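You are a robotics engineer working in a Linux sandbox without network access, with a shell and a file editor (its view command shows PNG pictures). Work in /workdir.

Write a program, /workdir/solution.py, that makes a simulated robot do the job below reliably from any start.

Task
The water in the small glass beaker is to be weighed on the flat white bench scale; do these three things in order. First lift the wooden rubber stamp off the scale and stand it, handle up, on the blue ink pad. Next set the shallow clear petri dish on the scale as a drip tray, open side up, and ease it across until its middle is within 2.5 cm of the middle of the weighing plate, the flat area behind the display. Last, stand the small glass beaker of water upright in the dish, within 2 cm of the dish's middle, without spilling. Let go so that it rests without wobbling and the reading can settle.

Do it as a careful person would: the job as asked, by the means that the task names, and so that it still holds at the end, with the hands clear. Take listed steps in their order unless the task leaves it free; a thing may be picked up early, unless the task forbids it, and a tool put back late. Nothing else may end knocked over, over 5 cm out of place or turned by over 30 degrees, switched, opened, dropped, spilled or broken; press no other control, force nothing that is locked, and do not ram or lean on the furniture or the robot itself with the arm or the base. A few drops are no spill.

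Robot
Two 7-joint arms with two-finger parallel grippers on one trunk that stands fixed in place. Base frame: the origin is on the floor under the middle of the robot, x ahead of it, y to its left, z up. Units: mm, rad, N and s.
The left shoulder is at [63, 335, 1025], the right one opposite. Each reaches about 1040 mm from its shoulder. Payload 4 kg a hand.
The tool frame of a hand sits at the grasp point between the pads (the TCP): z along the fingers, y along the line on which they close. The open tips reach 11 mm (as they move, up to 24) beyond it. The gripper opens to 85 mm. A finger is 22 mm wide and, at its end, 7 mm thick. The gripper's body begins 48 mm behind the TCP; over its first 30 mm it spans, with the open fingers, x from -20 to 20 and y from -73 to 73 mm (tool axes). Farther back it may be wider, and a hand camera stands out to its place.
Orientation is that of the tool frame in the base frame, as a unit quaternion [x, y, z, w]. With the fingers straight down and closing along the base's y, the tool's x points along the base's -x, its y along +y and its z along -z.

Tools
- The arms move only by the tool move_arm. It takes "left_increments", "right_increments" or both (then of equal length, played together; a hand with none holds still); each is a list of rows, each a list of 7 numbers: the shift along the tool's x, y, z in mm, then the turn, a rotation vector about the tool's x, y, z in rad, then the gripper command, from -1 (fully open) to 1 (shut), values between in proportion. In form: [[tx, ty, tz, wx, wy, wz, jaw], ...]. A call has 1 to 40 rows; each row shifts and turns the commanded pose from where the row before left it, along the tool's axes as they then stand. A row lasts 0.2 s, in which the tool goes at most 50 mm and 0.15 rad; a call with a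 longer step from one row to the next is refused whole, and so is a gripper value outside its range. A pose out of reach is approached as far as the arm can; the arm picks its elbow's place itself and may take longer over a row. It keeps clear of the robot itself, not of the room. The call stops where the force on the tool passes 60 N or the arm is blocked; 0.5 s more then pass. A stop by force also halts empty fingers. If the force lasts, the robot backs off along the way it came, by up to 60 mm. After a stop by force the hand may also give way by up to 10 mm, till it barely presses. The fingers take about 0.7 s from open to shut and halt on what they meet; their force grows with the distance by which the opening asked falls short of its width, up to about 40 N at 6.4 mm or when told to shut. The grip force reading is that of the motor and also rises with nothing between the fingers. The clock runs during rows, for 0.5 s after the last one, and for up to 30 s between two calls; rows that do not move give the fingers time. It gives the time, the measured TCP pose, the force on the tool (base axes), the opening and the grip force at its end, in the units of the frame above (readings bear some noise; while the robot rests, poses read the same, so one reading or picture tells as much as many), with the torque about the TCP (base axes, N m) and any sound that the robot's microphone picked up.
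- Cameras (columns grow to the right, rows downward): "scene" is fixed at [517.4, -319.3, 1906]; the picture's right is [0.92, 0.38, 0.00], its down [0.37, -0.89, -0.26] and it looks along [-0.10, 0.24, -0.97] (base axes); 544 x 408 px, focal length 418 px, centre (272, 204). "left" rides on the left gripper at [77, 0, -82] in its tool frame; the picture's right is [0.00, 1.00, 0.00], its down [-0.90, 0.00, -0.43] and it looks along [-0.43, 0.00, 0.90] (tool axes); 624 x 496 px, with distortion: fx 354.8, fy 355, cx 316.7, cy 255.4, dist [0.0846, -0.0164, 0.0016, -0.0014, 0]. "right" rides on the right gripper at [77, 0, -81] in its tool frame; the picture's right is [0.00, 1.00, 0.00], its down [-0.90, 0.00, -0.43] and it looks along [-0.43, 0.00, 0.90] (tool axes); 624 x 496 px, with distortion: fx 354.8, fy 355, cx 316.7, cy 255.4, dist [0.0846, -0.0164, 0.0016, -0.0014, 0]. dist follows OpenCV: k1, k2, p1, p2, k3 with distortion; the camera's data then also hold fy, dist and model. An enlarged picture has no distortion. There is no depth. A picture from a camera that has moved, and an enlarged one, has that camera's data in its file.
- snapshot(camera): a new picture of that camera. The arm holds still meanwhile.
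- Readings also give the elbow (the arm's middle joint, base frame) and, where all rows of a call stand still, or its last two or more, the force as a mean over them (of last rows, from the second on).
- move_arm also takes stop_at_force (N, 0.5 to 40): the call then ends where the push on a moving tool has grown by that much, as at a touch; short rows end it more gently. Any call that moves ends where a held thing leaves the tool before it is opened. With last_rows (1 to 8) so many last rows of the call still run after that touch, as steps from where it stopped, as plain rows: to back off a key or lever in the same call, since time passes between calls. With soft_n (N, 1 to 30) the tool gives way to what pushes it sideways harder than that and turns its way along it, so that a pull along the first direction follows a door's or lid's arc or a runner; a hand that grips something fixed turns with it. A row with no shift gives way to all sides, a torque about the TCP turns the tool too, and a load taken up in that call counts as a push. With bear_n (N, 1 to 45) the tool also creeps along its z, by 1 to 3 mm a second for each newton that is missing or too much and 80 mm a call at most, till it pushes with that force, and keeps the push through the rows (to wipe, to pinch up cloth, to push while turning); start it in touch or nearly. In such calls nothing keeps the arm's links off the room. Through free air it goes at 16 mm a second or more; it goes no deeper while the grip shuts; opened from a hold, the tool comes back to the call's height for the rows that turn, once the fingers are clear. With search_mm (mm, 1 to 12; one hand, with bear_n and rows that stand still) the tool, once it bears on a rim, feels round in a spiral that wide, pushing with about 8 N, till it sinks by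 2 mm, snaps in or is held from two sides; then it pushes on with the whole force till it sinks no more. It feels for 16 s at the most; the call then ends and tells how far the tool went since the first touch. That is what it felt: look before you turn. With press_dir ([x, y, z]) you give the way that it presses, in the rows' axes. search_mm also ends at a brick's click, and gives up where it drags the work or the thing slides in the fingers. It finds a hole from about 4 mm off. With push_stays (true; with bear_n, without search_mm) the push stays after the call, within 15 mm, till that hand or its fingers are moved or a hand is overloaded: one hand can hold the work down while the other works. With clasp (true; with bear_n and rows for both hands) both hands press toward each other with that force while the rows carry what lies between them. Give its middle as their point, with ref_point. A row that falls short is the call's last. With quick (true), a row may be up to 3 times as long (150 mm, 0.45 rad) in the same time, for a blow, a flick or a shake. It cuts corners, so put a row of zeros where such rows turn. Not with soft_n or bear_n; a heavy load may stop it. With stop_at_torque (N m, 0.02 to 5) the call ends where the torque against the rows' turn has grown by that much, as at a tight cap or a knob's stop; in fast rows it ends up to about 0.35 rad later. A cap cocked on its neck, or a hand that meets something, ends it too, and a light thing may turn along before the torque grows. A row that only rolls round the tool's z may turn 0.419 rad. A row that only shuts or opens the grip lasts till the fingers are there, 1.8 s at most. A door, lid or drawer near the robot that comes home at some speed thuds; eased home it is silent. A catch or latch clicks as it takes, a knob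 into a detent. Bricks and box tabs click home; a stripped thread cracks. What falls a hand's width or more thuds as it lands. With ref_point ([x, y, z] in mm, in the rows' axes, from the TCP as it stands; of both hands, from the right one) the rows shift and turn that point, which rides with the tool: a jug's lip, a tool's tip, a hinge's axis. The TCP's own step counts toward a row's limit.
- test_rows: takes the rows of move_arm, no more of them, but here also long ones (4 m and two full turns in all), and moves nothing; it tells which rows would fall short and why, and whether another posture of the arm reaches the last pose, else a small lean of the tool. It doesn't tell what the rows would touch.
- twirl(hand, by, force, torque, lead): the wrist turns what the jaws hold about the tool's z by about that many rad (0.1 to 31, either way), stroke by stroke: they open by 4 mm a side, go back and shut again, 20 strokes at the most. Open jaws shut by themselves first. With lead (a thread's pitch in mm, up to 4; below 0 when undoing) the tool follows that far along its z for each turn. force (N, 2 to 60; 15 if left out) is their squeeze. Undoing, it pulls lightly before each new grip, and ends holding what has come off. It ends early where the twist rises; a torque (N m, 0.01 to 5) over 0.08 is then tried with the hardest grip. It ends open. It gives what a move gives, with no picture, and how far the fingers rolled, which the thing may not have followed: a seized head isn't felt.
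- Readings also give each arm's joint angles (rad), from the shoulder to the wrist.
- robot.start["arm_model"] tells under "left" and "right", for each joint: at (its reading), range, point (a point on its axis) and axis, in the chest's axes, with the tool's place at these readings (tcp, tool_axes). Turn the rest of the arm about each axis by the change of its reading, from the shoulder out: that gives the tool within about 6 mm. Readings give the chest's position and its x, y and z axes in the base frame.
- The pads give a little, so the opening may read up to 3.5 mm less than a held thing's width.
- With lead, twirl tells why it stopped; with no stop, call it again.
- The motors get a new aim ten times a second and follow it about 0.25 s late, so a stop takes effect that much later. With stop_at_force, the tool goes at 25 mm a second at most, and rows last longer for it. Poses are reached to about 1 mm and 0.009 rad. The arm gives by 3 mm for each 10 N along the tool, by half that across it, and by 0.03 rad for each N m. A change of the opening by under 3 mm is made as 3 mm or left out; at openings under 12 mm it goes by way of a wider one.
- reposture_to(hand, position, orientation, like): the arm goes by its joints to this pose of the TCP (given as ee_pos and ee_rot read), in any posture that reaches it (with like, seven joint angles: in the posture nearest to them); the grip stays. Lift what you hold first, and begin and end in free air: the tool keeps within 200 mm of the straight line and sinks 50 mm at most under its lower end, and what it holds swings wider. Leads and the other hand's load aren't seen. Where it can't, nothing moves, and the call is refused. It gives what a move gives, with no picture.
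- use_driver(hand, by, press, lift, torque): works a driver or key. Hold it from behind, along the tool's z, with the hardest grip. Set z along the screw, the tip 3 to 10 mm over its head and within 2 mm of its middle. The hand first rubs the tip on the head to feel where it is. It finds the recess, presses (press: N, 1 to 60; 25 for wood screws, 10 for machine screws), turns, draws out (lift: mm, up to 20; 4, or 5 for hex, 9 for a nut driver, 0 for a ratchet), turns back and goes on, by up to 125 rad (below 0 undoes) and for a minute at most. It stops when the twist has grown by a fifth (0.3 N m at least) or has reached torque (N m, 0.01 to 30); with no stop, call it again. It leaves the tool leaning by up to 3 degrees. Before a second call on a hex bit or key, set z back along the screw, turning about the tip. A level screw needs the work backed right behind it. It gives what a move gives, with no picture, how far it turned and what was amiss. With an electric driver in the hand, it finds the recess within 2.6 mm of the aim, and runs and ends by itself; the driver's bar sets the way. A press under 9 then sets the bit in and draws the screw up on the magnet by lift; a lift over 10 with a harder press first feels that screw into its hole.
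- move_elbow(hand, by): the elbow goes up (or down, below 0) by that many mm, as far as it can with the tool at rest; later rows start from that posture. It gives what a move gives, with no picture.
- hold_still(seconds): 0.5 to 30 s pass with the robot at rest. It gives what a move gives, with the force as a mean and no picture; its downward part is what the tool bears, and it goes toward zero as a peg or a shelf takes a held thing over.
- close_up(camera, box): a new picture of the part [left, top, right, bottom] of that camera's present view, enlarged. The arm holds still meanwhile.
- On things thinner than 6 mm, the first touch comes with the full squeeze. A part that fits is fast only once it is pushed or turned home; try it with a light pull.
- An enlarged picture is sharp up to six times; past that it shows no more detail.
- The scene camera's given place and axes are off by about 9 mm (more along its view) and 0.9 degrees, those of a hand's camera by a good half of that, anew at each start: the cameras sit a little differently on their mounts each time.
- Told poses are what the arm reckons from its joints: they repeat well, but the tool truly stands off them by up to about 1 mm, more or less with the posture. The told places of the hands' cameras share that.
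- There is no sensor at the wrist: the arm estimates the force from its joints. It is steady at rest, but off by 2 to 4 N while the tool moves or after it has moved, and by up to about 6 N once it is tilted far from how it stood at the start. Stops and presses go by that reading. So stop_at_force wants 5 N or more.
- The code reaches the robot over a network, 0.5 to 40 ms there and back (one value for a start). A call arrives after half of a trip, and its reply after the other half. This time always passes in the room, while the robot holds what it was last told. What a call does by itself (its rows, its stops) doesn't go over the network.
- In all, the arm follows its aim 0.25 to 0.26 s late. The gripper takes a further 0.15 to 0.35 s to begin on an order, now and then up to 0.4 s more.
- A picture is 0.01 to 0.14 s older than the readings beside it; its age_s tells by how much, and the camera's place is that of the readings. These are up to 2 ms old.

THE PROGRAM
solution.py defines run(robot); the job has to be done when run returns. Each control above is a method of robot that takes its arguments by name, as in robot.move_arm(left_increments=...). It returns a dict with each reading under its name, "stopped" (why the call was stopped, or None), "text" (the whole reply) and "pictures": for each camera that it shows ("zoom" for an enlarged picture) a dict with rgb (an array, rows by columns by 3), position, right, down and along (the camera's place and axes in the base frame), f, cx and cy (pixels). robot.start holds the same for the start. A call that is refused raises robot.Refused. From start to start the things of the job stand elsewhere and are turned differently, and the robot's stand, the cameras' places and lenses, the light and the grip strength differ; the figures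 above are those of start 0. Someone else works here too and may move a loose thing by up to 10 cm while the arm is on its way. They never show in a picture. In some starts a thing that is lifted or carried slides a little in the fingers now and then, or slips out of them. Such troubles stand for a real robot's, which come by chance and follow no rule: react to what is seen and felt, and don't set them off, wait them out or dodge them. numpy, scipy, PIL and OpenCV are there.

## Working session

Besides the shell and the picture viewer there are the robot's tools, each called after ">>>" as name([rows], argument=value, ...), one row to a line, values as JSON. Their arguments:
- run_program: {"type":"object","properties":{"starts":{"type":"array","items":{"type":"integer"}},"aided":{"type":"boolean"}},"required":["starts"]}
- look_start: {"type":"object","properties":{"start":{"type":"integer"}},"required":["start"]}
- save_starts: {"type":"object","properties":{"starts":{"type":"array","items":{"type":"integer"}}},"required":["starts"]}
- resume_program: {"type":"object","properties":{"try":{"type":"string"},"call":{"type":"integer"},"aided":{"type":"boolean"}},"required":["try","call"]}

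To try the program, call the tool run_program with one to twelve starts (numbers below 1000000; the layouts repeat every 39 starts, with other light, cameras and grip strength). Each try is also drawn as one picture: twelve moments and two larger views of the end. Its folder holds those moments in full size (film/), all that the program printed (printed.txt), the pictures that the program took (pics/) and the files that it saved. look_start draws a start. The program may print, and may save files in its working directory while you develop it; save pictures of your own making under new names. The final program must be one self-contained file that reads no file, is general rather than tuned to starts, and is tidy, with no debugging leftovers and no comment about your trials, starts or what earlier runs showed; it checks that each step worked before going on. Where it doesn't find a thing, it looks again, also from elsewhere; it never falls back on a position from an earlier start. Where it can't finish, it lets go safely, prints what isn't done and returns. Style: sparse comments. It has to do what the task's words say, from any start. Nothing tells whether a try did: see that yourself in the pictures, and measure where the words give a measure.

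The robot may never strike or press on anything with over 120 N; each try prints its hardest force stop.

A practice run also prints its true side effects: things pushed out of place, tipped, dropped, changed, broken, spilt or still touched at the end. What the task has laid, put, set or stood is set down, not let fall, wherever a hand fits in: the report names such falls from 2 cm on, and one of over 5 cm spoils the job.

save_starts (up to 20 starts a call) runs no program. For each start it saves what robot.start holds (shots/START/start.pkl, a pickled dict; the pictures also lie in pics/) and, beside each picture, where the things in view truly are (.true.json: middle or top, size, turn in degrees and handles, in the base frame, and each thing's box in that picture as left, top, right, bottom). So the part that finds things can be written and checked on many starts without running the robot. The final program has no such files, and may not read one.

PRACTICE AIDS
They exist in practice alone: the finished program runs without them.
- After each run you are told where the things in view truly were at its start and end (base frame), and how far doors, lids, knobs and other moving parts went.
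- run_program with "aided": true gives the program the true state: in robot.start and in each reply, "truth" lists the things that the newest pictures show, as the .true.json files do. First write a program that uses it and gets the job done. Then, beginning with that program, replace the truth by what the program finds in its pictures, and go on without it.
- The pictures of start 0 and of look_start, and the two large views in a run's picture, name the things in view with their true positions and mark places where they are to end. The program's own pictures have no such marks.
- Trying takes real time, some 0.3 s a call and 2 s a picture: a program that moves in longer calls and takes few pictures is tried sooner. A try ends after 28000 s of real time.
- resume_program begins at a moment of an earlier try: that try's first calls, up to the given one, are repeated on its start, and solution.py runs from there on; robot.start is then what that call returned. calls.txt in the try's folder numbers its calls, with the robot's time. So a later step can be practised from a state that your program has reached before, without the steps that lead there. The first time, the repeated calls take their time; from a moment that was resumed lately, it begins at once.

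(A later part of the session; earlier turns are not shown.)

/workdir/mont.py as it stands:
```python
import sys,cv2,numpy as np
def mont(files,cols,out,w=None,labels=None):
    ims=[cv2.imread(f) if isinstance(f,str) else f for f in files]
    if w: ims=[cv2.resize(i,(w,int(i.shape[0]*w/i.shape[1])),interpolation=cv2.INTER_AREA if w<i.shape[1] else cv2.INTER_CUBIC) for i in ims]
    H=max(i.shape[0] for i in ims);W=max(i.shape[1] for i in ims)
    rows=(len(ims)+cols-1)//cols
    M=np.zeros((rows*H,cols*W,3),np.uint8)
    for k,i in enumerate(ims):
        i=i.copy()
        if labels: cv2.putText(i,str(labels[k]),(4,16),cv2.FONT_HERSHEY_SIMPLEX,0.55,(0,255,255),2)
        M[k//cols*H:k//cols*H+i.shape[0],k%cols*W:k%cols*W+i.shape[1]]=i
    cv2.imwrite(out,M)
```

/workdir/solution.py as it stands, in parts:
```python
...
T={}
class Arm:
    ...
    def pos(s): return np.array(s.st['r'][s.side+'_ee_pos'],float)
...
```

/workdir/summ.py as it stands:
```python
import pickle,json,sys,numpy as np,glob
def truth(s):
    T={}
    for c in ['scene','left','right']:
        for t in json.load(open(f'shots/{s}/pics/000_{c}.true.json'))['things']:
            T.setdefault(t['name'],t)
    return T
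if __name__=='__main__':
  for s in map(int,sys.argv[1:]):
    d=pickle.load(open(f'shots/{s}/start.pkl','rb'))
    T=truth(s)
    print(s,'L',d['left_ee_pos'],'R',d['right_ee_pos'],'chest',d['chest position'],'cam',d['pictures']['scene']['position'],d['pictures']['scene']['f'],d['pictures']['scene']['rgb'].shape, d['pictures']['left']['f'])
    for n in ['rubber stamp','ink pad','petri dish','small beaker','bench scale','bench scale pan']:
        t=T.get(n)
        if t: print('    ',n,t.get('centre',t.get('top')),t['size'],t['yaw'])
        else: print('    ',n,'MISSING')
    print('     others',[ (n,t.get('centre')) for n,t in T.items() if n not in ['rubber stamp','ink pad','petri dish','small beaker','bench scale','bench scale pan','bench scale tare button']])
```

>>> run_program(starts=[0], aided=true)

```text
start 0: the program ran to its end; ended at 85 s after 71 calls; force stops 0; side effects: none; picture: runs/004_start0/film.png
truly, at the start (base frame, mm): rubber stamp middle [561.0, -24.0, 966.0], turned 137.0 degrees; ink pad middle [527.0, -350.0, 916.0], turned -52.0 degrees; petri dish middle [513.0, 166.0, 917.0], turned 57.0 degrees; bench scale pan top [588.0, 0.0, 928.0], turned -90.0 degrees; small beaker middle [636.0, 189.0, 947.0], turned 8.0 degrees; bench scale tare button middle [484.0, -55.0, 929.0], slid to -0.0 (shut 0.0, open 2.0); bench scale middle [570.0, 0.0, 919.0], turned -90.0 degrees; long wing bolt middle [755.0, -197.0, 965.0], turned 4.0 degrees; long wing bolt middle [755.0, -137.0, 965.0], turned -70.0 degrees; long wing bolt middle [756.0, -264.0, 965.0], turned 78.0 degrees; long wing bolt middle [756.0, -320.0, 965.0], turned 152.0 degrees; long wing bolt middle [815.0, -201.0, 965.0], turned 41.0 degrees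; long bolt tray middle [785.0, -230.0, 918.0], turned -90.0 degrees; long wing bolt middle [815.0, -134.0, 965.0], turned -33.0 degrees; long wing bolt middle [814.0, -261.0, 965.0], turned 115.0 degrees
truly, at the end (base frame, mm): rubber stamp middle [527.0, -350.0, 960.0], turned 128.0 degrees; ink pad middle [527.0, -350.0, 916.0], turned -52.0 degrees; petri dish middle [537.0, 219.0, 917.0], turned 56.0 degrees; bench scale pan top [588.0, 0.0, 928.0], turned -90.0 degrees; small beaker middle [536.0, 218.0, 951.0], turned 9.0 degrees; sieve lid middle [630.0, 444.0, 972.0], turned -90.0 degrees; bench scale tare button middle [484.0, -55.0, 929.0], slid to -0.0 (shut 0.0, open 2.0); test sieve middle [630.0, 444.0, 944.0], turned -122.0 degrees; bench scale middle [570.0, 0.0, 919.0], turned -90.0 degrees; sieve pan middle [630.0, 444.0, 920.0], turned -90.0 degrees; long wing bolt middle [756.0, -320.0, 965.0], turned 152.0 degrees; long wing bolt middle [756.0, -264.0, 965.0], turned 78.0 degrees; long wing bolt middle [755.0, -197.0, 965.0], turned 4.0 degrees
truly, parts that move: bench scale tare button slides from 0 (shut) to 2 (open) mm: -0 at the start, -0 to -0 on the way, -0 at the end
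0.0 rad)
35.8 l grip30 [ 577.    21.7 1133.2] F [0.1, -0.4, 0.7] gap 29.6 0.0 
38.0 l hover [ 512.3  208.1 1009.1] F [0.1, -0.1, 1.3] gap 29.6 0.0 
39.1 l  [514.1 209.8 949.5] F [0.9, 1.1, 0.2] gap 29.6 0.0 
      > dish_near petri dish [537.0, 219.0, 917.0] 56.0 0
40.9 l touch [513.7 209.3 947.4] F [0.8, 1.4, 1.3] gap 29.6 0.0 stopped in row 6 (left hand): the force on the tool changed by as much as was asked; the commanded pose now lies on the row's line, as far along as the tool got stopped in row 6 (left hand): the force on the tool changed by as much as was asked; the commanded pose now lies on the row's line, as far along as the tool got
41.6 l back [513.5 209.5 952. ] F [1.2, 1.8, -1.3] gap 29.6 0.0 
43.2 l grip0 [513.6 209.4 952. ] F [1.4, 1.8, -1.5] gap 0.0 31.9 
45.1 l lift [512.6 208.8 984.5] F [-0.3, 1.3, -0.2] gap 0.0 31.9 
47.9 l carry [588.8  73.2 983.5] F [0.3, 2.0, -1.0] gap 0.0 31.9 
51.7 l set [588.9  73.  959.3] F [-0.3, 2.2, -1.3] gap 0.0 32.7 
52.5 l back [588.8  73.4 962.1] F [-0.4, 2.0, -1.8] gap 0.0 32.3 
53.6 l grip12 [588.8  73.4 962.1] F [-0.3, 2.1, -1.9] gap 12.0 0.1 
56.6 l ease [587.7  38.8 961.6] F [0.3, 2.4, -0.6] gap 12.0 0.0 
57.4 l  [587.1  42.6 961.7] F [-0.4, -0.2, -1.0] gap 12.0 0.1 
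59.1 l  [ 587.7   42.4 1039.9] F [2.4, -0.4, -1.3] gap 12.0 0.0 
60.6 l grip85 [ 587.7   42.4 1039.8] F [2.2, -0.3, -0.8] gap 85.1 0.0 
61.5 l  [ 5.8800e+02 -4.0000e-01  1.0394e+03] F [1.8, -0.4, 0.7] gap 85.1 0.1 
63.1 l hover [ 636.3  189.5 1031.1] F [0.6, -1.9, -0.1] gap 85.1 0.0 
65.7 l down [636.5 189.4 954.3] F [-0.2, -1.5, 1.4] gap 85.1 0.0 
67.8 l grip0 [636.4 189.3 954.5] F [-0.4, -1.6, 0.9] gap 54.1 38.6 
70.3 l lift [ 636.2  189.  1000.4] F [-1.3, -0.2, -3.3] gap 54.1 38.1 
      > beaker_lift small beaker [636.0, 189.0, 992.0] 8.0 0
72.1 l carry [ 586.9  204.8 1000.8] F [0.8, 0.0, -2.0] gap 54.1 37.6 
      > beaker_mid small beaker [586.0, 205.0, 993.0] 8.0 0
73.9 l carry [ 536.6  218.5 1000.6] F [1.2, -0.1, -2.6] gap 54.1 37.9 
      > beaker_carry small beaker [536.0, 218.0, 993.0] 8.0 0
79.3 l set [536.6 218.7 963.7] F [-1.7, 0.0, -1.2] gap 54.1 37.7 
      > beaker_set small beaker [536.0, 219.0, 956.0] 8.0 0
80.0 l back [536.1 218.8 965.9] F [-1.8, 1.2, -1.8] gap 54.1 37.5 
81.4 l grip75 [536.1 218.8 966.1] F [-1.7, 0.9, -0.7] gap 75.5 0.1 
83.3 l  [ 537.2  219.4 1059.7] F [1.5, -0.3, -2.8] gap 75.5 0.1 
      > done small beaker [536.0, 218.0, 951.0] 9.0 0
85.0 l  [ 400.   249.9 1150. ] F [1.1, 1.1, -1.2] gap 75.5 0.1
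```

```bash
cd /workdir; head -24 runs/004_start0/printed.txt | cut -c1-200; ls runs/004_start0
```

```text
1.9 l  [ 329.1  330.  1179.8] F [-0.4, -1.0, 1.4] gap 85.1 0.0 
4.2 r  [ 536.7 -349.3 1130.3] F [-0.1, -1.4, -0.1] gap 85.1 0.1 
9.3 r  [ 577.6  -19.5 1129.3] F [-0.6, -0.4, 0.8] gap 85.1 0.0  right hand out of reach, approached as far as the arm can: row 9 (row 9: joint 6 at its end (1 is at the shoulder); short by 19.0 mm and
10.8 r hover [ 560.4  -24.2 1045.3] F [0.4, -1.3, 0.5] gap 85.1 0.1 
12.9 r down [561.8 -24.1 984.1] F [-0.6, -1.1, 0.2] gap 85.1 0.0 
14.7 r grip0 [561.9 -23.6 984.6] F [-0.4, -1.1, 0.7] gap 28.5 39.6 
16.1 r lift [ 561.   -23.8 1000.4] F [-0.6, -1.1, 0.4] gap 28.5 40.2 
      > stamp_lift rubber stamp [560.0, -24.0, 983.0] 137.0 0
20.1 r carry [ 527.6 -350.8  999.4] F [-0.3, -1.5, -0.3] gap 28.5 39.5 
      > stamp_carry rubber stamp [527.0, -351.0, 982.0] 128.0 0
24.4 r set [ 527.8 -349.9  978.4] F [-0.6, -0.8, 0.5] gap 28.5 39.9 stopped in row 19 (right hand): the force on the tool changed by as much as was asked; the commanded pose now lies on the row's line
      > stamp_set rubber stamp [527.0, -350.0, 961.0] 128.0 0
25.9 r grip60 [ 527.8 -349.9  978.4] F [-0.7, -0.9, 0.0] gap 60.8 0.1 
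27.6 r  [ 526.8 -351.  1079.6] F [0.1, -0.6, -0.4] gap 60.8 0.0 
29.6 r  [ 380.8 -329.5 1150.7] F [0.7, -0.3, 1.1] gap 60.8 0.1 
31.7 l  [ 563.   166.  1160.1] F [-1.1, 0.2, -0.3] gap 85.1 0.0 
34.2 l  [ 577.    21.7 1132.9] F [0.3, -0.4, 0.6] gap 85.1 0.0  left hand out of reach, approached as far as the arm can: row 5 (row 5: joint 6 at its end (1 is at the shoulder); short by 22.0 mm and 
35.8 l grip30 [ 577.    21.7 1133.2] F [0.1, -0.4, 0.7] gap 29.6 0.0 
38.0 l hover [ 512.3  208.1 1009.1] F [0.1, -0.1, 1.3] gap 29.6 0.0 
39.1 l  [514.1 209.8 949.5] F [0.9, 1.1, 0.2] gap 29.6 0.0 
      > dish_near petri dish [537.0, 219.0, 917.0] 56.0 0
40.9 l touch [513.7 209.3 947.4] F [0.8, 1.4, 1.3] gap 29.6 0.0 stopped in row 6 (left hand): the force on the tool changed by as much as was asked; the commanded pose now lies on the row's line, as f
41.6 l back [513.5 209.5 952. ] F [1.2, 1.8, -1.3] gap 29.6 0.0 
43.2 l grip0 [513.6 209.4 952. ] F [1.4, 1.8, -1.5] gap 0.0 31.9 
calls.txt
film
film.png
log.pkl
pics
printed.txt
solution.py
```

View /workdir/runs/004_start0/film.png

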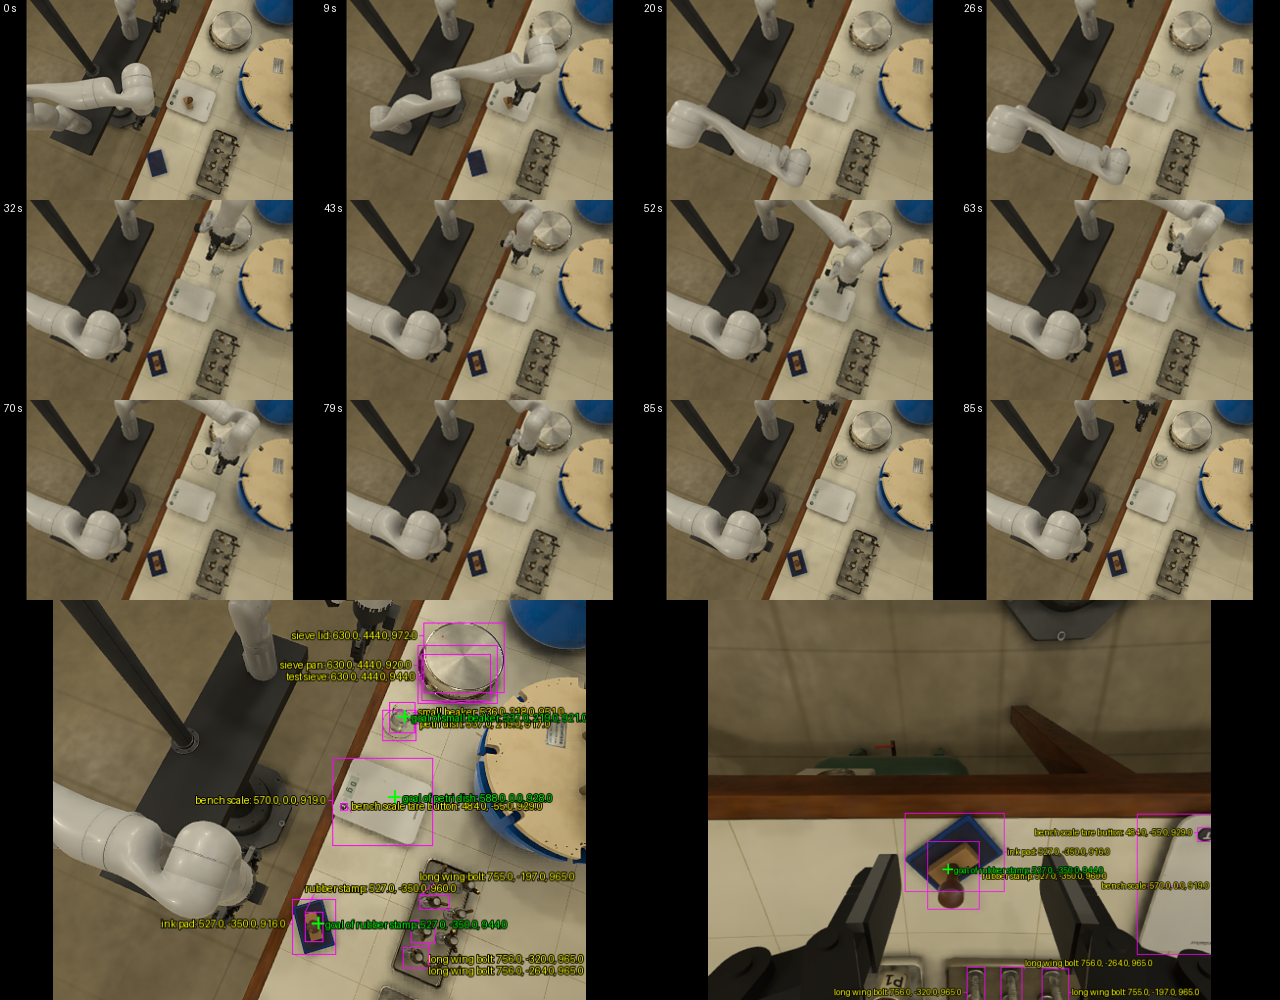

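```bash
cd /workdir; python3 - <<'E'
from mont import *
import pickle,numpy as np
from summ import truth
def crop(s,x0,y0,x1,y1): return cv2.resize(cv2.imread(f'shots/{s}/pics/000_scene.png')[y0:y1,x0:x1],None,fx=3,fy=3,interpolation=cv2.INTER_CUBIC)
ims=[crop(1,20,0,200,160),crop(9,310,60,490,220),crop(10,360,0,540,160)]
# top-down views at flange heights, in the scale's frame
def ortho(s,z):
    d=pickle.load(open(f'shots/{s}/start.pkl','rb'));p=d['pictures']['scene'];c=truth(s)['bench scale']['centre']
    X,Y=np.meshgrid(np.arange(-140,400,1.),np.arange(480,-0,-1.))
    Pp=np.stack([X+c[0],Y+c[1],X*0+z],-1)-p['position']
    w=Pp@p['along'];u=p['cx']+p['f']*(Pp@p['right'])/w;v=p['cy']+p['f']*(Pp@p['down'])/w
    im=cv2.remap(p['rgb'][...,::-1].copy(),u.astype('f4'),v.astype('f4'),1)
    for x in range(-100,400,50): cv2.line(im,(x+140,0),(x+140,12),(0,0,255));cv2.putText(im,str(x),(x+128,26),0,.4,(0,0,255))
    for y in range(0,480,50): cv2.line(im,(0,480-y),(12,480-y),(0,0,255));cv2.putText(im,str(y),(14,484-y),0,.4,(0,0,255))
    return im
ims+=[ortho(0,1110),ortho(22,1110),ortho(35,1110)]
mont(ims,3,'v/a.png')
E
```

```text
(no output)
```

View /workdir/v/a.png

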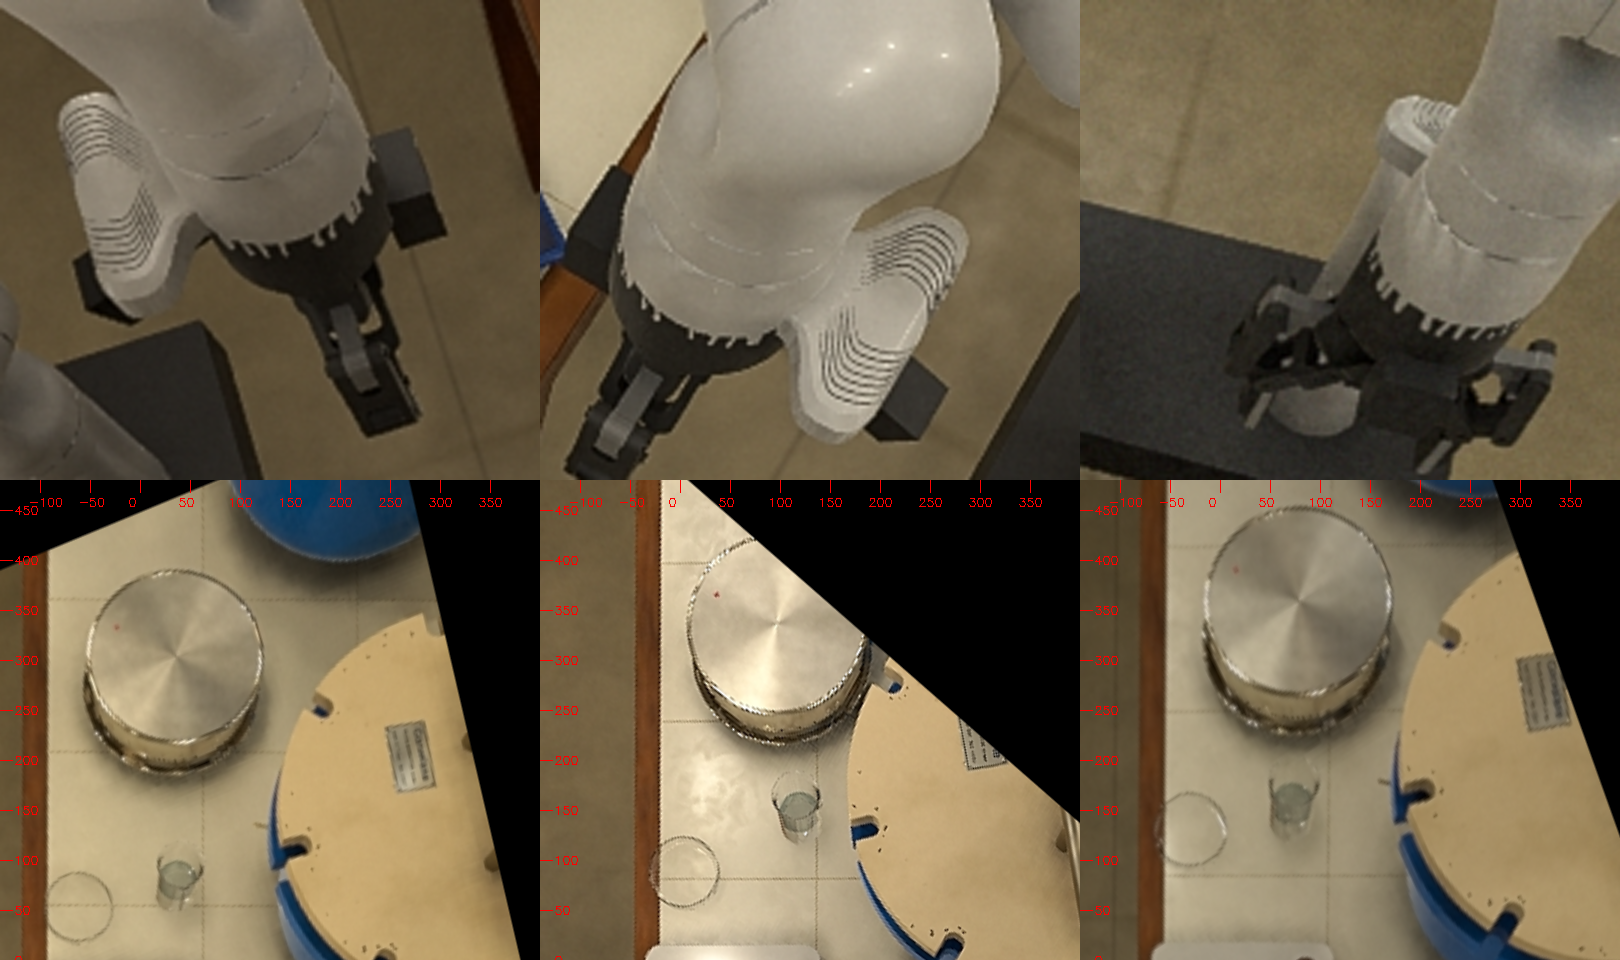

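```bash
cd /workdir; ls runs/003_start0/pics/*.json pics | head; cat > kin.py <<'E'
import numpy as np, pickle
from scipy.spatial.transform import Rotation as Rot
from scipy.optimize import least_squares
class Kin:
    def __init__(s,m,chest):
        s.at=np.array(m['at']);s.pt=np.array(m['point']);s.ax=np.array(m['axis']);s.ax/=np.linalg.norm(s.ax,axis=1)[:,None]
        s.tcp=np.array(m['tcp']);s.R=np.array(m['tool_axes']).T;s.rng=np.array(m['range']);s.chest=np.array(chest)
    def fk(s,q):
        R=np.eye(3);t=np.zeros(3);pts=[]
        for i in range(7):
            pts.append(R@s.pt[i]+t+s.chest)
            Ri=Rot.from_rotvec(s.ax[i]*(q[i]-s.at[i])).as_matrix()
            t=t+R@(s.pt[i]-Ri@s.pt[i]);R=R@Ri
        return R@s.tcp+t+s.chest,R@s.R,np.array(pts)
    def ik(s,p,R,q0=None,m=0.03):
        q0=s.at if q0 is None else q0
        def f(q):
            a,b,_=s.fk(q);return np.r_[a-p,300*Rot.from_matrix(b.T@R).as_rotvec(),0.3*(q-q0)]
        r=least_squares(f,np.clip(q0,s.rng[:,0]+m+1e-3,s.rng[:,1]-m-1e-3),bounds=(s.rng[:,0]+m,s.rng[:,1]-m))
        return r.x,np.linalg.norm(r.fun[:6])
E
python3 - <<'E'
from kin import *
import cv2
np.set_printoptions(precision=2,suppress=True,linewidth=150)
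d=pickle.load(open('shots/0/start.pkl','rb'))
K=Kin(d['arm_model']['left'],d['chest position'])
print(np.linalg.norm(np.diff(np.vstack([K.pt,K.tcp]),axis=0),axis=1))
DOWN=Rot.from_quat([0,1,0,0])
for z in [935,960,1000,1050,1100,1150]:
    o=[]
    for tilt in [0,10,20,30,40]:
        R=(Rot.from_euler('y',-np.radians(tilt))*DOWN).as_matrix()
        q=None;best=0
        for r in range(450,1000,10):
            q,e=K.ik(np.array([63+r,335,z]),R,q)
            if e<1.5:best=r;qb=q
            else:break
        o.append((best,round(qb[3],2),round(qb[5],2)))
    print(z,[tuple(map(float,x)) for x in o])
# pot from side picture
Rt=(Rot.from_euler('y',-1.2)*DOWN).as_matrix();pos=np.array([430.5,1.2,1099.4])+Rt@[76,0,-82]
right=Rt@[0,1,0];dn=Rt@[-.902,0,-.432];al=Rt@[-.432,0,.902]
def ray(u,v):
    x,y=cv2.undistortPoints(np.array([[[u,v]]],float),np.array([[354.8,0,316.7],[0,355,255.4],[0,0,1]]),np.array([0.0846,-0.0164,0.0016,-0.0014,0]))[0,0]
    return al+x*right+y*dn
for n,(u,v) in dict(basefront=(490,1610-1491),fl=(440,1724-1491),lid=(440,1772-1491),left=(306,1728-1491),right=(586,1728-1491),bl=(331,1720-1491),br=(548,1720-1491),noz=(543,1660-1491)).items():
    r=ray(u,v);print(n,r,'z910',pos+r*(910-pos[2])/r[2],'x735',pos+r*(735-pos[0])/r[0],'x920',pos+r*(920-pos[0])/r[0])
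E
```

```text
runs/003_start0/pics/000_left.json
runs/003_start0/pics/000_right.json
runs/003_start0/pics/000_scene.json
runs/003_start0/pics/002_left.json
runs/003_start0/pics/004_left.json
runs/003_start0/pics/006_left.json
runs/003_start0/pics/007_zoom.json
runs/003_start0/pics/010_left.json
runs/003_start0/pics/012_left.json
runs/003_start0/pics/013_zoom.json
[128.51 210.46 210.53 208.49 105.95 167.5  142.  ]
935 [(690.0, 0.28, 1.75), (750.0, 0.19, 1.68), (800.0, 0.31, 1.36), (860.0, 0.21, 1.23), (910.0, 0.24, 0.97)]
960 [(680.0, 0.31, 1.77), (740.0, 0.22, 1.66), (800.0, 0.19, 1.53), (850.0, 0.28, 1.21), (900.0, 0.32, 0.95)]
1000 [(670.0, 0.2, 1.91), (720.0, 0.31, 1.65), (780.0, 0.27, 1.48), (840.0, 0.22, 1.32), (890.0, 0.31, 1.02)]
1050 [(650.0, 0.17, 2.01), (700.0, 0.26, 1.76), (760.0, 0.24, 1.59), (820.0, 0.22, 1.39), (880.0, 0.23, 1.23)]
1100 [(610.0, 0.34, 1.96), (670.0, 0.29, 1.81), (730.0, 0.3, 1.62), (790.0, 0.37, 1.38), (850.0, 0.37, 1.16)]
1150 [(570.0, 0.41, 2.0), (640.0, 0.23, 1.94), (700.0, 0.27, 1.72), (770.0, 0.24, 1.6), (830.0, 0.27, 1.32)]
basefront [ 1.03  0.48 -0.3 ] z910 [836.7  238.17 910.  ] x735 [735.   190.93 939.56] x920 [920.   276.86 885.79]
fl [1.   0.34 0.01] z910 [-10899.22  -3859.52    910.  ] x735 [ 735.    141.68 1063.67] x920 [ 920.    205.3  1066.12]
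lid [0.99 0.34 0.15] z910 [-675.04 -346.61  910.  ] x735 [ 735.    143.05 1118.75] x920 [ 920.    207.29 1146.14]
left [ 1.   -0.03  0.02] z910 [-5830.17   186.58   910.  ] x735 [ 735.    -11.1  1068.12] x920 [ 920.    -16.67 1072.57]
right [1.   0.73 0.03] z910 [-5564.28 -4303.71   910.  ] x735 [ 735.    299.7  1068.56] x920 [ 920.    434.9  1073.22]
bl [1.   0.04 0.  ] z910 [-90302.97  -3641.08    910.  ] x735 [ 735.     17.62 1058.95] x920 [ 920.     25.05 1059.25]
br [1.   0.63 0.  ] z910 [-46998.88 -29904.88    910.  ] x735 [ 735.    259.32 1059.56] x920 [ 920.    376.23 1060.14]
noz [ 1.02  0.62 -0.16] z910 [1266.26  574.15  910.  ] x735 [735.   250.24 993.83] x920 [920.   363.03 964.64]
```

```bash
cd /workdir; cat > solution.py <<'E'
import numpy as np, pickle, cv2
from scipy.spatial.transform import Rotation as Rot

def lean(head,tilt): return Rot.from_euler('z',head)*Rot.from_euler('y',-np.radians(tilt))*Rot.from_quat([1,0,0,0])
def wrap(a,p=np.pi): return (a+p/2)%p-p/2
LOG=[];TXT=[]
T={}
def log(*a): TXT.append(' '.join(map(str,a)))
class Lost(Exception): pass
class Arm:
    def __init__(s, robot, side, st):
        s.robot, s.side, s.st = robot, side, st
        s.jaw=-1; s.cp,s.cr=s.pos,s.rot; s.holding=False
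        s.sh=np.array([63,335 if side=='left' else -335.])
    @property
    def pos(s): return np.array(s.st['r'][s.side+'_ee_pos'],float)
    @property
    def rot(s): return Rot.from_quat(s.st['r'][s.side+'_ee_rot'])
    def head(s,p): d=p[:2]-s.sh; return np.arctan2(d[1],d[0])
    def send(s,rows,tag='',**kw):
        r=s.robot.move_arm(**{s.side+'_increments':[[float(v) for v in x] for x in rows]},**kw)
        s.st['r']=r
        extra=[l for l in r['text'].split('\n') if not l.startswith(('left_','right_','time','chest','left joints','right joints'))]
        log(f"{r['time']:.1f}",s.side[0],tag,s.pos,'F',r[s.side+'_wrist_force'],'gap',r[s.side+'_finger_gap'],r[s.side+'_grip_force'],*extra)
        if extra and 'changed by as much' not in extra[0]: print(tag,s.pos,extra[0][:170])
        if r['stopped'] or np.linalg.norm(s.cp-s.pos)>3 or (s.cr.inv()*s.rot).magnitude()>0.02: s.cp,s.cr=s.pos,s.rot
        if s.holding and r['stopped'] and 'changed by as much' not in r['stopped']:
            s.holding=False; s.look('lost'); raise Lost()
        return r
    def go(s,p,R=None,step=40,tag='',smooth=False,**kw):
        p0,R0=s.cp,s.cr
        R=R0 if R is None else R
        dv=(R0.inv()*R).as_rotvec()
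        n=max(1,np.linalg.norm(p-p0)/step,np.linalg.norm(dv)/0.13)
        n=int(min(40,np.ceil(n*(1.55 if smooth else 1))))
        u=np.linspace(0,1,n+1)
        if smooth:u=u*u*(3-2*u)
        rows=[]
        for i in range(n):
            Ri=R0*Rot.from_rotvec(dv*u[i]);du=u[i+1]-u[i]
            rows.append([*Ri.inv().apply((np.array(p)-p0)*du),*(dv*du),s.jaw])
        s.cp,s.cr=np.array(p,float),R
        return s.send(rows,tag,**kw)
    def flip(s):
        a=-np.pi if s.st['r'][s.side+'_joint angles'][6]>0 else np.pi
        s.cr=s.cr*Rot.from_rotvec([0,0,a])
        s.send([[0,0,0,0,0,a/8,s.jaw]]*8,'flip')
    def grip(s,gap,n=1):
        s.jaw=float(np.clip(1-2*gap/85,-1,1)); 
        if gap>0:s.holding=False
        return s.send([[0]*6+[s.jaw]]*n,f'grip{gap}')
    def look(s,tag,cam=None):
        cam=cam or s.side
        r=s.robot.snapshot(camera=cam)
        for t in r['truth']:
            if t['name'] in NAMES:
                o=T.get(t['name'])
                if o is None or np.linalg.norm(np.subtract(o['centre'],t['centre']))>1.5 or o['tilt']!=t['tilt']:
                    log('      >',tag,t['name'],t['centre'],t['yaw'],t['tilt'],'rel',np.round(t['centre']-s.pos))
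                    if o and (not s.holding or tag=='lost') and np.linalg.norm(np.subtract(o['centre'],t['centre']))>12 and 'done' not in tag: print('MOVED',tag,t['name'],o['centre'],t['centre'],t['tilt'],'tcp',s.pos)
                T[t['name']]=t
        p=dict(r['pictures'][cam]); p['rgb']=cv2.imencode('.png',p['rgb'])[1]
        LOG.append(dict(tag=tag,cam=cam,pic=p,pos=s.pos,quat=s.rot.as_quat(),gap=s.st['r'][s.side+'_finger_gap'],truth={k:v for k,v in T.items()},seen=[t['name'] for t in r['truth']]))
NAMES=['rubber stamp','ink pad','petri dish','small beaker','bench scale']
def P(xy,z): return np.array([xy[0],xy[1],z],float)
c=lambda n:np.array(T[n]['centre'])
yaw=lambda n:np.radians(T[n]['yaw'])
def run(robot):
    try: job(robot)
    finally:
        pickle.dump(LOG,open('log.pkl','wb'));open('log.txt','w').write('\n'.join(TXT))
def approach(A,name,poses,tag):
    for _ in range(4):
        s=c(name)
        for k,(p,R,step) in enumerate(poses(s)):
            A.go(p,R,step=step,tag=f'{tag}{k}');A.look(f'{tag}_{k}')
            if np.linalg.norm(c(name)-s)>3:
                A.go(P(A.pos,max(A.pos[2],1030)));break
        else: return s
def stamp(R):
    h=R.head(c('rubber stamp'));Rg=lean(h,28);ax=Rg.apply([0,0,1])
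    s=approach(R,'rubber stamp',lambda s:[(P(s,s[2]+19)-ax*d,Rg,st) for d,st in [(90,40),(45,20),(0,8)]],'stamp')
    R.grip(0,2);R.holding=True;R.look('stamp_grip')
    R.go(P(s,1000),step=5,tag='lift');R.look('stamp_lift')
    turn=wrap(yaw('ink pad')-yaw('rubber stamp'))
    for _ in range(3):
        p=c('ink pad');h2=R.head(p);h2+=np.clip(wrap(h+turn-h2),-.8,.8)
        R.go(P(p,1000),lean(h2,28),step=25,smooth=True,tag='carry');R.look('stamp_carry')
        if np.linalg.norm(c('ink pad')-p)<3:break
    R.go(P(p,970),step=1.5,stop_at_force=6,tag='set');R.look('stamp_set')
    R.grip(85,2)
    R.go(R.cp-R.cr.apply([0,0,90]),step=20);R.look('stamp_done')
def dish(L):
    L.grip(30)
    h=-0.25;Rg=lean(h,15)
    def off(d):
        n=np.array([-np.sin(h),np.cos(h),0])
        return n*43*(1 if np.linalg.norm((d+70*n-c('small beaker'))[:2])>70 else -1)-P(Rg.apply([0,0,18]),0)
    d=approach(L,'petri dish',lambda d:[(P(d+off(d),z),Rg,st) for z,st in [(1020,40),(960,20)]],'dish')
    o=off(d)
    L.go(P(d+o,925),step=1.5,stop_at_force=6,tag='touch');
    L.go(L.pos+[0,0,3],tag='back');L.look('dish_at')
    z=L.pos[2]
    L.grip(0,2);L.holding=True;L.look('dish_grip')
    L.go(P(d+o,z+32),step=5,tag='lift');L.look('dish_lift')
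    pan=c('bench scale')+[18,0,0];n=np.array([-np.sin(h),np.cos(h),0])
    L.go(P(pan+o+n*30,z+32),step=20,smooth=True,tag='carry');L.look('dish_carry')
    L.go(P(L.pos,z+8),step=1.5,stop_at_force=6,tag='set');L.look('dish_set')
    L.go(L.pos+[0,0,1],tag='back')
    L.grip(14,2);L.look('dish_rel')
    L.go(P(pan+o-n*5,L.cp[2]),step=3,tag='ease');L.look('dish_eased')
    L.go(L.cp+n*4)
    L.go(P(L.cp,1010),step=15);L.grip(85)
    L.go(P(pan-[40,0,0],1040),lean(h,25));L.look('dish_done')
def beaker(L):
    h=L.head(c('small beaker'));Rg=lean(h,35);ax=Rg.apply([0,0,1])
    b=approach(L,'small beaker',lambda s:[(P(s,s[2]+8)-ax*d,Rg,st) for d,st in [(110,40),(60,20),(0,8)]],'beaker')
    L.grip(0,2);L.holding=True;L.look('beaker_grip')
    L.go(P(b,1000),step=6,smooth=True,tag='lift');L.look('beaker_lift')
    for _ in range(3):
        d=c('petri dish')
        L.go(P(d,1000),lean(L.head(d),35),step=15,smooth=True,tag='carry');L.look('beaker_carry')
        if np.linalg.norm(c('petri dish')-d)<3:break
    L.go(P(d,965),step=1.5,stop_at_force=6,tag='set');L.look('beaker_set')
    L.grip(85,2)
    L.go(L.cp-L.cr.apply([0,0,100]),step=15);L.look('done')
def job(robot):
    st={'r':robot.start}
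    T.update({t['name']:t for t in robot.start['truth'] if t['name'] in NAMES})
    L,R=Arm(robot,'left',st),Arm(robot,'right',st)
    L.go(P([400,330],1160));L.flip()
    R.go(P([400,-330],1160));R.flip()
    R.look('scene','scene')
    sc=c('bench scale')
    R.go(P(sc[:2]+[-50,-270],1150),lean(0,25));R.look('pad_far')
    R.go(P(sc[:2]+[-50,0],1130),lean(0.3,28));R.look('scale_far')
    def attempt(f,A,name):
        for _ in range(3):
            try: return f(A)
            except Lost:
                A.grip(85);A.go(P(A.pos-[40,0,0],1060));A.look('after_lost')
                if T[name]['tilt']>20: print('TIPPED',name);return
    attempt(stamp,R,'rubber stamp')
    R.go(P([400,-380],1150),lean(0,20))
    L.go(P(sc[:2]+[-50,190],1150),lean(0,25));L.look('glass_far')
    L.go(P(sc[:2]+[-50,0],1130),lean(-0.3,28));L.look('scale_far2')
    attempt(dish,L,'petri dish')
    attempt(beaker,L,'small beaker')
    L.go(P([400,330],1150),lean(0,20));L.look('end_done','scene')
E
cp solution.py aided2.py
```

```text
(no output)
```

>>> run_program(starts=[0,21], aided=true)

```text
start 0: the program ran to its end; ended at 130 s after 108 calls; force stops 0; side effects: stamp tipped; stamp was dragged, not carried; picture: runs/005_start0/film.png
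truly, at the start (base frame, mm): rubber stamp middle [561.0, -24.0, 966.0], turned 137.0 degrees; ink pad middle [527.0, -350.0, 916.0], turned -52.0 degrees; petri dish middle [513.0, 166.0, 917.0], turned 57.0 degrees; bench scale pan top [588.0, 0.0, 928.0], turned -90.0 degrees; small beaker middle [636.0, 189.0, 947.0], turned 8.0 degrees; bench scale tare button middle [484.0, -55.0, 929.0], slid to -0.0 (shut 0.0, open 2.0); bench scale middle [570.0, 0.0, 919.0], turned -90.0 degrees; long wing bolt middle [755.0, -197.0, 965.0], turned 4.0 degrees; long wing bolt middle [755.0, -137.0, 965.0], turned -70.0 degrees; long wing bolt middle [756.0, -264.0, 965.0], turned 78.0 degrees; long wing bolt middle [756.0, -320.0, 965.0], turned 152.0 degrees; long wing bolt middle [815.0, -201.0, 965.0], turned 41.0 degrees; long bolt tray middle [785.0, -230.0, 918.0], turned -90.0 degrees; long wing bolt middle [815.0, -134.0, 965.0], turned -33.0 degrees; long wing bolt middle [814.0, -261.0, 965.0], turned 115.0 degrees
truly, at the end (base frame, mm): rubber stamp middle [617.0, -51.0, 943.0], turned 133.0 degrees; ink pad middle [527.0, -350.0, 916.0], turned -52.0 degrees; petri dish middle [590.0, 1.0, 935.0], turned 61.0 degrees; bench scale pan top [588.0, 0.0, 928.0], turned -90.0 degrees; small beaker middle [589.0, 1.0, 969.0], turned -10.0 degrees; bench scale tare button middle [484.0, -55.0, 929.0], slid to -0.0 (shut 0.0, open 2.0); long wing bolt middle [755.0, -197.0, 965.0], turned 4.0 degrees; long wing bolt middle [756.0, -264.0, 965.0], turned 78.0 degrees; bench scale middle [570.0, 0.0, 919.0], turned -90.0 degrees; long wing bolt middle [755.0, -137.0, 965.0], turned -70.0 degrees; long wing bolt middle [756.0, -320.0, 965.0], turned 152.0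 degrees; long bolt tray middle [785.0, -230.0, 918.0], turned -90.0 degrees; long wing bolt middle [815.0, -201.0, 965.0], turned 41.0 degrees; long wing bolt middle [814.0, -261.0, 965.0], turned 115.0 degrees; long wing bolt middle [815.0, -134.0, 965.0], turned -33.0 degrees; long wing bolt middle [814.0, -322.0, 965.0], turned -171.0 degrees
truly, parts that move: bench scale tare button slides from 0 (shut) to 2 (open) mm: -0 at the start, -0 to -0 on the way, -0 at the end
flip [ 399.7 -329.3 1158.7] right hand out of reach, approached as far as the arm can: row 3 (row 3: joint 6, 7 at its end (1 is at the shoulder); short by 2.0 mm and 0.262 rad)
 [ 399.2 -328.1 1157.8] right hand out of reach, approached as far as the arm can: row 1 (row 1: joint 6, 7 at its end (1 is at the shoulder); short by 7.0 mm and 0.122 rad)
 [ 400.  -325.2 1157.1] right hand out of reach, approached as far as the arm can: row 1 (row 1: joint 6, 7 at its end (1 is at the shoulder); short by 15.0 mm and 0.105 rad)
stamp0 [ 400.3 -322.3 1155.3] right hand out of reach, approached as far as the arm can: row 1 (row 1: joint 6, 7 at its end (1 is at the shoulder); short by 11.0 mm and 0.105 rad)
stamp1 [ 400.2 -319.  1153.3] right hand out of reach, approached as far as the arm can: row 1 (row 1: joint 6, 7 at its end (1 is at the shoulder); short by 12.0 mm and 0.105 rad)
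stamp2 [ 401.5 -315.3 1151. ] right hand out of reach, approached as far as the arm can: row 1 (row 1: joint 6, 7 at its end (1 is at the shoulder); short by 5.0 mm and 0.052 rad)
carry [557.  -44.8 999.7] right hand out of reach, approached as far as the arm can: row 6 (row 6: joint 6, 7 at its end (1 is at the shoulder); short by 9.0 mm and 0.07 rad)
set [ 538.  -219.6  981.4] right hand out of reach, approached as far as the arm can: row 24 (row 24: joint 6, 7 at its end (1 is at the shoulder); short by 8.0 mm and 0.0 rad)
 [ 534.5 -218.9  999.1] right hand out of reach, approached as far as the arm can: row 2 (row 2: joint 6, 7 at its end (1 is at the shoulder); short by 19.0 mm and 0.0 rad)
 [ 533.1 -219.3  999. ] right hand out of reach, approached as far as the arm can: row 1 (row 1: joint 6, 7 at its end (1 is at the shoulder); short by 15.0 mm and 0.122 rad)
lift [518.5 208.8 971.2] stopped in row 7 (left hand): the held thing left the tool; the commanded pose is now the measured one
carry [558.3 143.5 974.7] stopped in row 7 (left hand): the held thing left the tool; the commanded pose is now the measured one
MOVED lost petri dish [513.0, 169.0, 952.0] [528.0, 149.0, 917.0] 0 tcp [558.3 143.5 974.7]
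MOVED dish_eased rubber stamp [616.0, -26.0, 943.0] [617.0, -51.0, 943.0] 89 tcp [593.4  37.2 962.2]
MOVED dish_eased petri dish [595.0, 31.0, 935.0] [590.0, 1.0, 935.0] 0 tcp [593.4  37.2 962.2]

start 21: the program ran to its end; ended at 98 s after 76 calls; force stops 0; side effects: none; picture: runs/005_start21/film.png
truly, at the start (base frame, mm): rubber stamp middle [754.0, 52.0, 966.0], turned -143.0 degrees; ink pad middle [586.0, -226.0, 916.0], turned 121.0 degrees; petri dish middle [606.0, 275.0, 917.0], turned 49.0 degrees; bench scale pan top [688.0, 50.0, 928.0], turned -90.0 degrees; small beaker middle [759.0, 218.0, 947.0], turned 115.0 degrees; bench scale tare button middle [584.0, -5.0, 929.0], slid to -0.0 (shut 0.0, open 2.0); bench scale middle [670.0, 50.0, 919.0], turned -90.0 degrees
truly, at the end (base frame, mm): rubber stamp middle [756.0, 48.0, 966.0], turned -134.0 degrees; ink pad middle [586.0, -226.0, 916.0], turned 121.0 degrees; petri dish middle [684.0, 52.0, 935.0], turned 49.0 degrees; bench scale pan top [688.0, 50.0, 928.0], turned -90.0 degrees; small beaker middle [685.0, 51.0, 969.0], turned 100.0 degrees; bench scale tare button middle [584.0, -5.0, 929.0], slid to -0.0 (shut 0.0, open 2.0); long wing bolt middle [856.0, -214.0, 965.0], turned 78.0 degrees; long wing bolt middle [856.0, -270.0, 965.0], turned 152.0 degrees; long wing bolt middle [855.0, -148.0, 965.0], turned 4.0 degrees; bench scale middle [670.0, 50.0, 919.0], turned -90.0 degrees; long wing bolt middle [855.0, -87.0, 965.0], turned -70.0 degrees; long bolt tray middle [885.0, -180.0, 918.0], turned -90.0 degrees; long wing bolt middle [914.0, -211.0, 965.0], turned 115.0 degrees; long wing bolt middle [914.0, -272.0, 965.0], turned -171.0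 degrees; long wing bolt middle [915.0, -151.0, 965.0], turned 41.0 degrees; long wing bolt middle [915.0, -84.0, 965.0], turned -33.0 degrees
truly, parts that move: bench scale tare button slides from 0 (shut) to 2 (open) mm: -0 at the start, -0 to -0 on the way, -0 at the end
flip [ 399.9 -329.3 1158.8] right hand out of reach, approached as far as the arm can: row 3 (row 3: joint 6, 7 at its end (1 is at the shoulder); short by 2.0 mm and 0.262 rad)
 [ 399.5 -328.3 1158.1] right hand out of reach, approached as far as the arm can: row 1 (row 1: joint 6, 7 at its end (1 is at the shoulder); short by 13.0 mm and 0.122 rad)
 [ 400.6 -325.1 1156.8] right hand out of reach, approached as far as the arm can: row 1 (row 1: joint 6, 7 at its end (1 is at the shoulder); short by 19.0 mm and 0.105 rad)
stamp0 [ 401.9 -322.2 1155.5] right hand out of reach, approached as far as the arm can: row 1 (row 1: joint 6, 7 at its end (1 is at the shoulder); short by 19.0 mm and 0.105 rad)
stamp1 [ 404.5 -319.4 1153.8] right hand out of reach, approached as far as the arm can: row 1 (row 1: joint 6, 7 at its end (1 is at the shoulder); short by 16.0 mm and 0.087 rad)
stamp2 [ 406.9 -314.  1150.7] right hand out of reach, approached as far as the arm can: row 1 (row 1: joint 6, 7 at its end (1 is at the shoulder); short by 6.0 mm and 0.035 rad)
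lift [ 549.4 -162.1 1088.2] right hand out of reach, approached as far as the arm can: row 17 (row 17: joint 6, 7 at its end (1 is at the shoulder); short by 7.0 mm and 0.0 rad)
carry [ 547.5 -162.5 1085.8] right hand out of reach, approached as far as the arm can: row 3 (row 3: joint 6, 7 at its end (1 is at the shoulder); short by 3.0 mm and 0.052 rad)
 [ 581.8 -225.9  975.9] right hand out of reach, approached as far as the arm can: row 1 (row 1: joint 6, 7 at its end (1 is at the shoulder); short by 10.0 mm and 0.0 rad)
 [ 580.9 -226.3  976.9] right hand out of reach, approached as far as the arm can: row 1 (row 1: joint 6, 7 at its end (1 is at the shoulder); short by 16.0 mm and 0.122 rad)
MOVED dish_eased petri dish [696.0, 82.0, 935.0] [684.0, 52.0, 935.0] 0 tcp [693.1  87.4 960.8]
```

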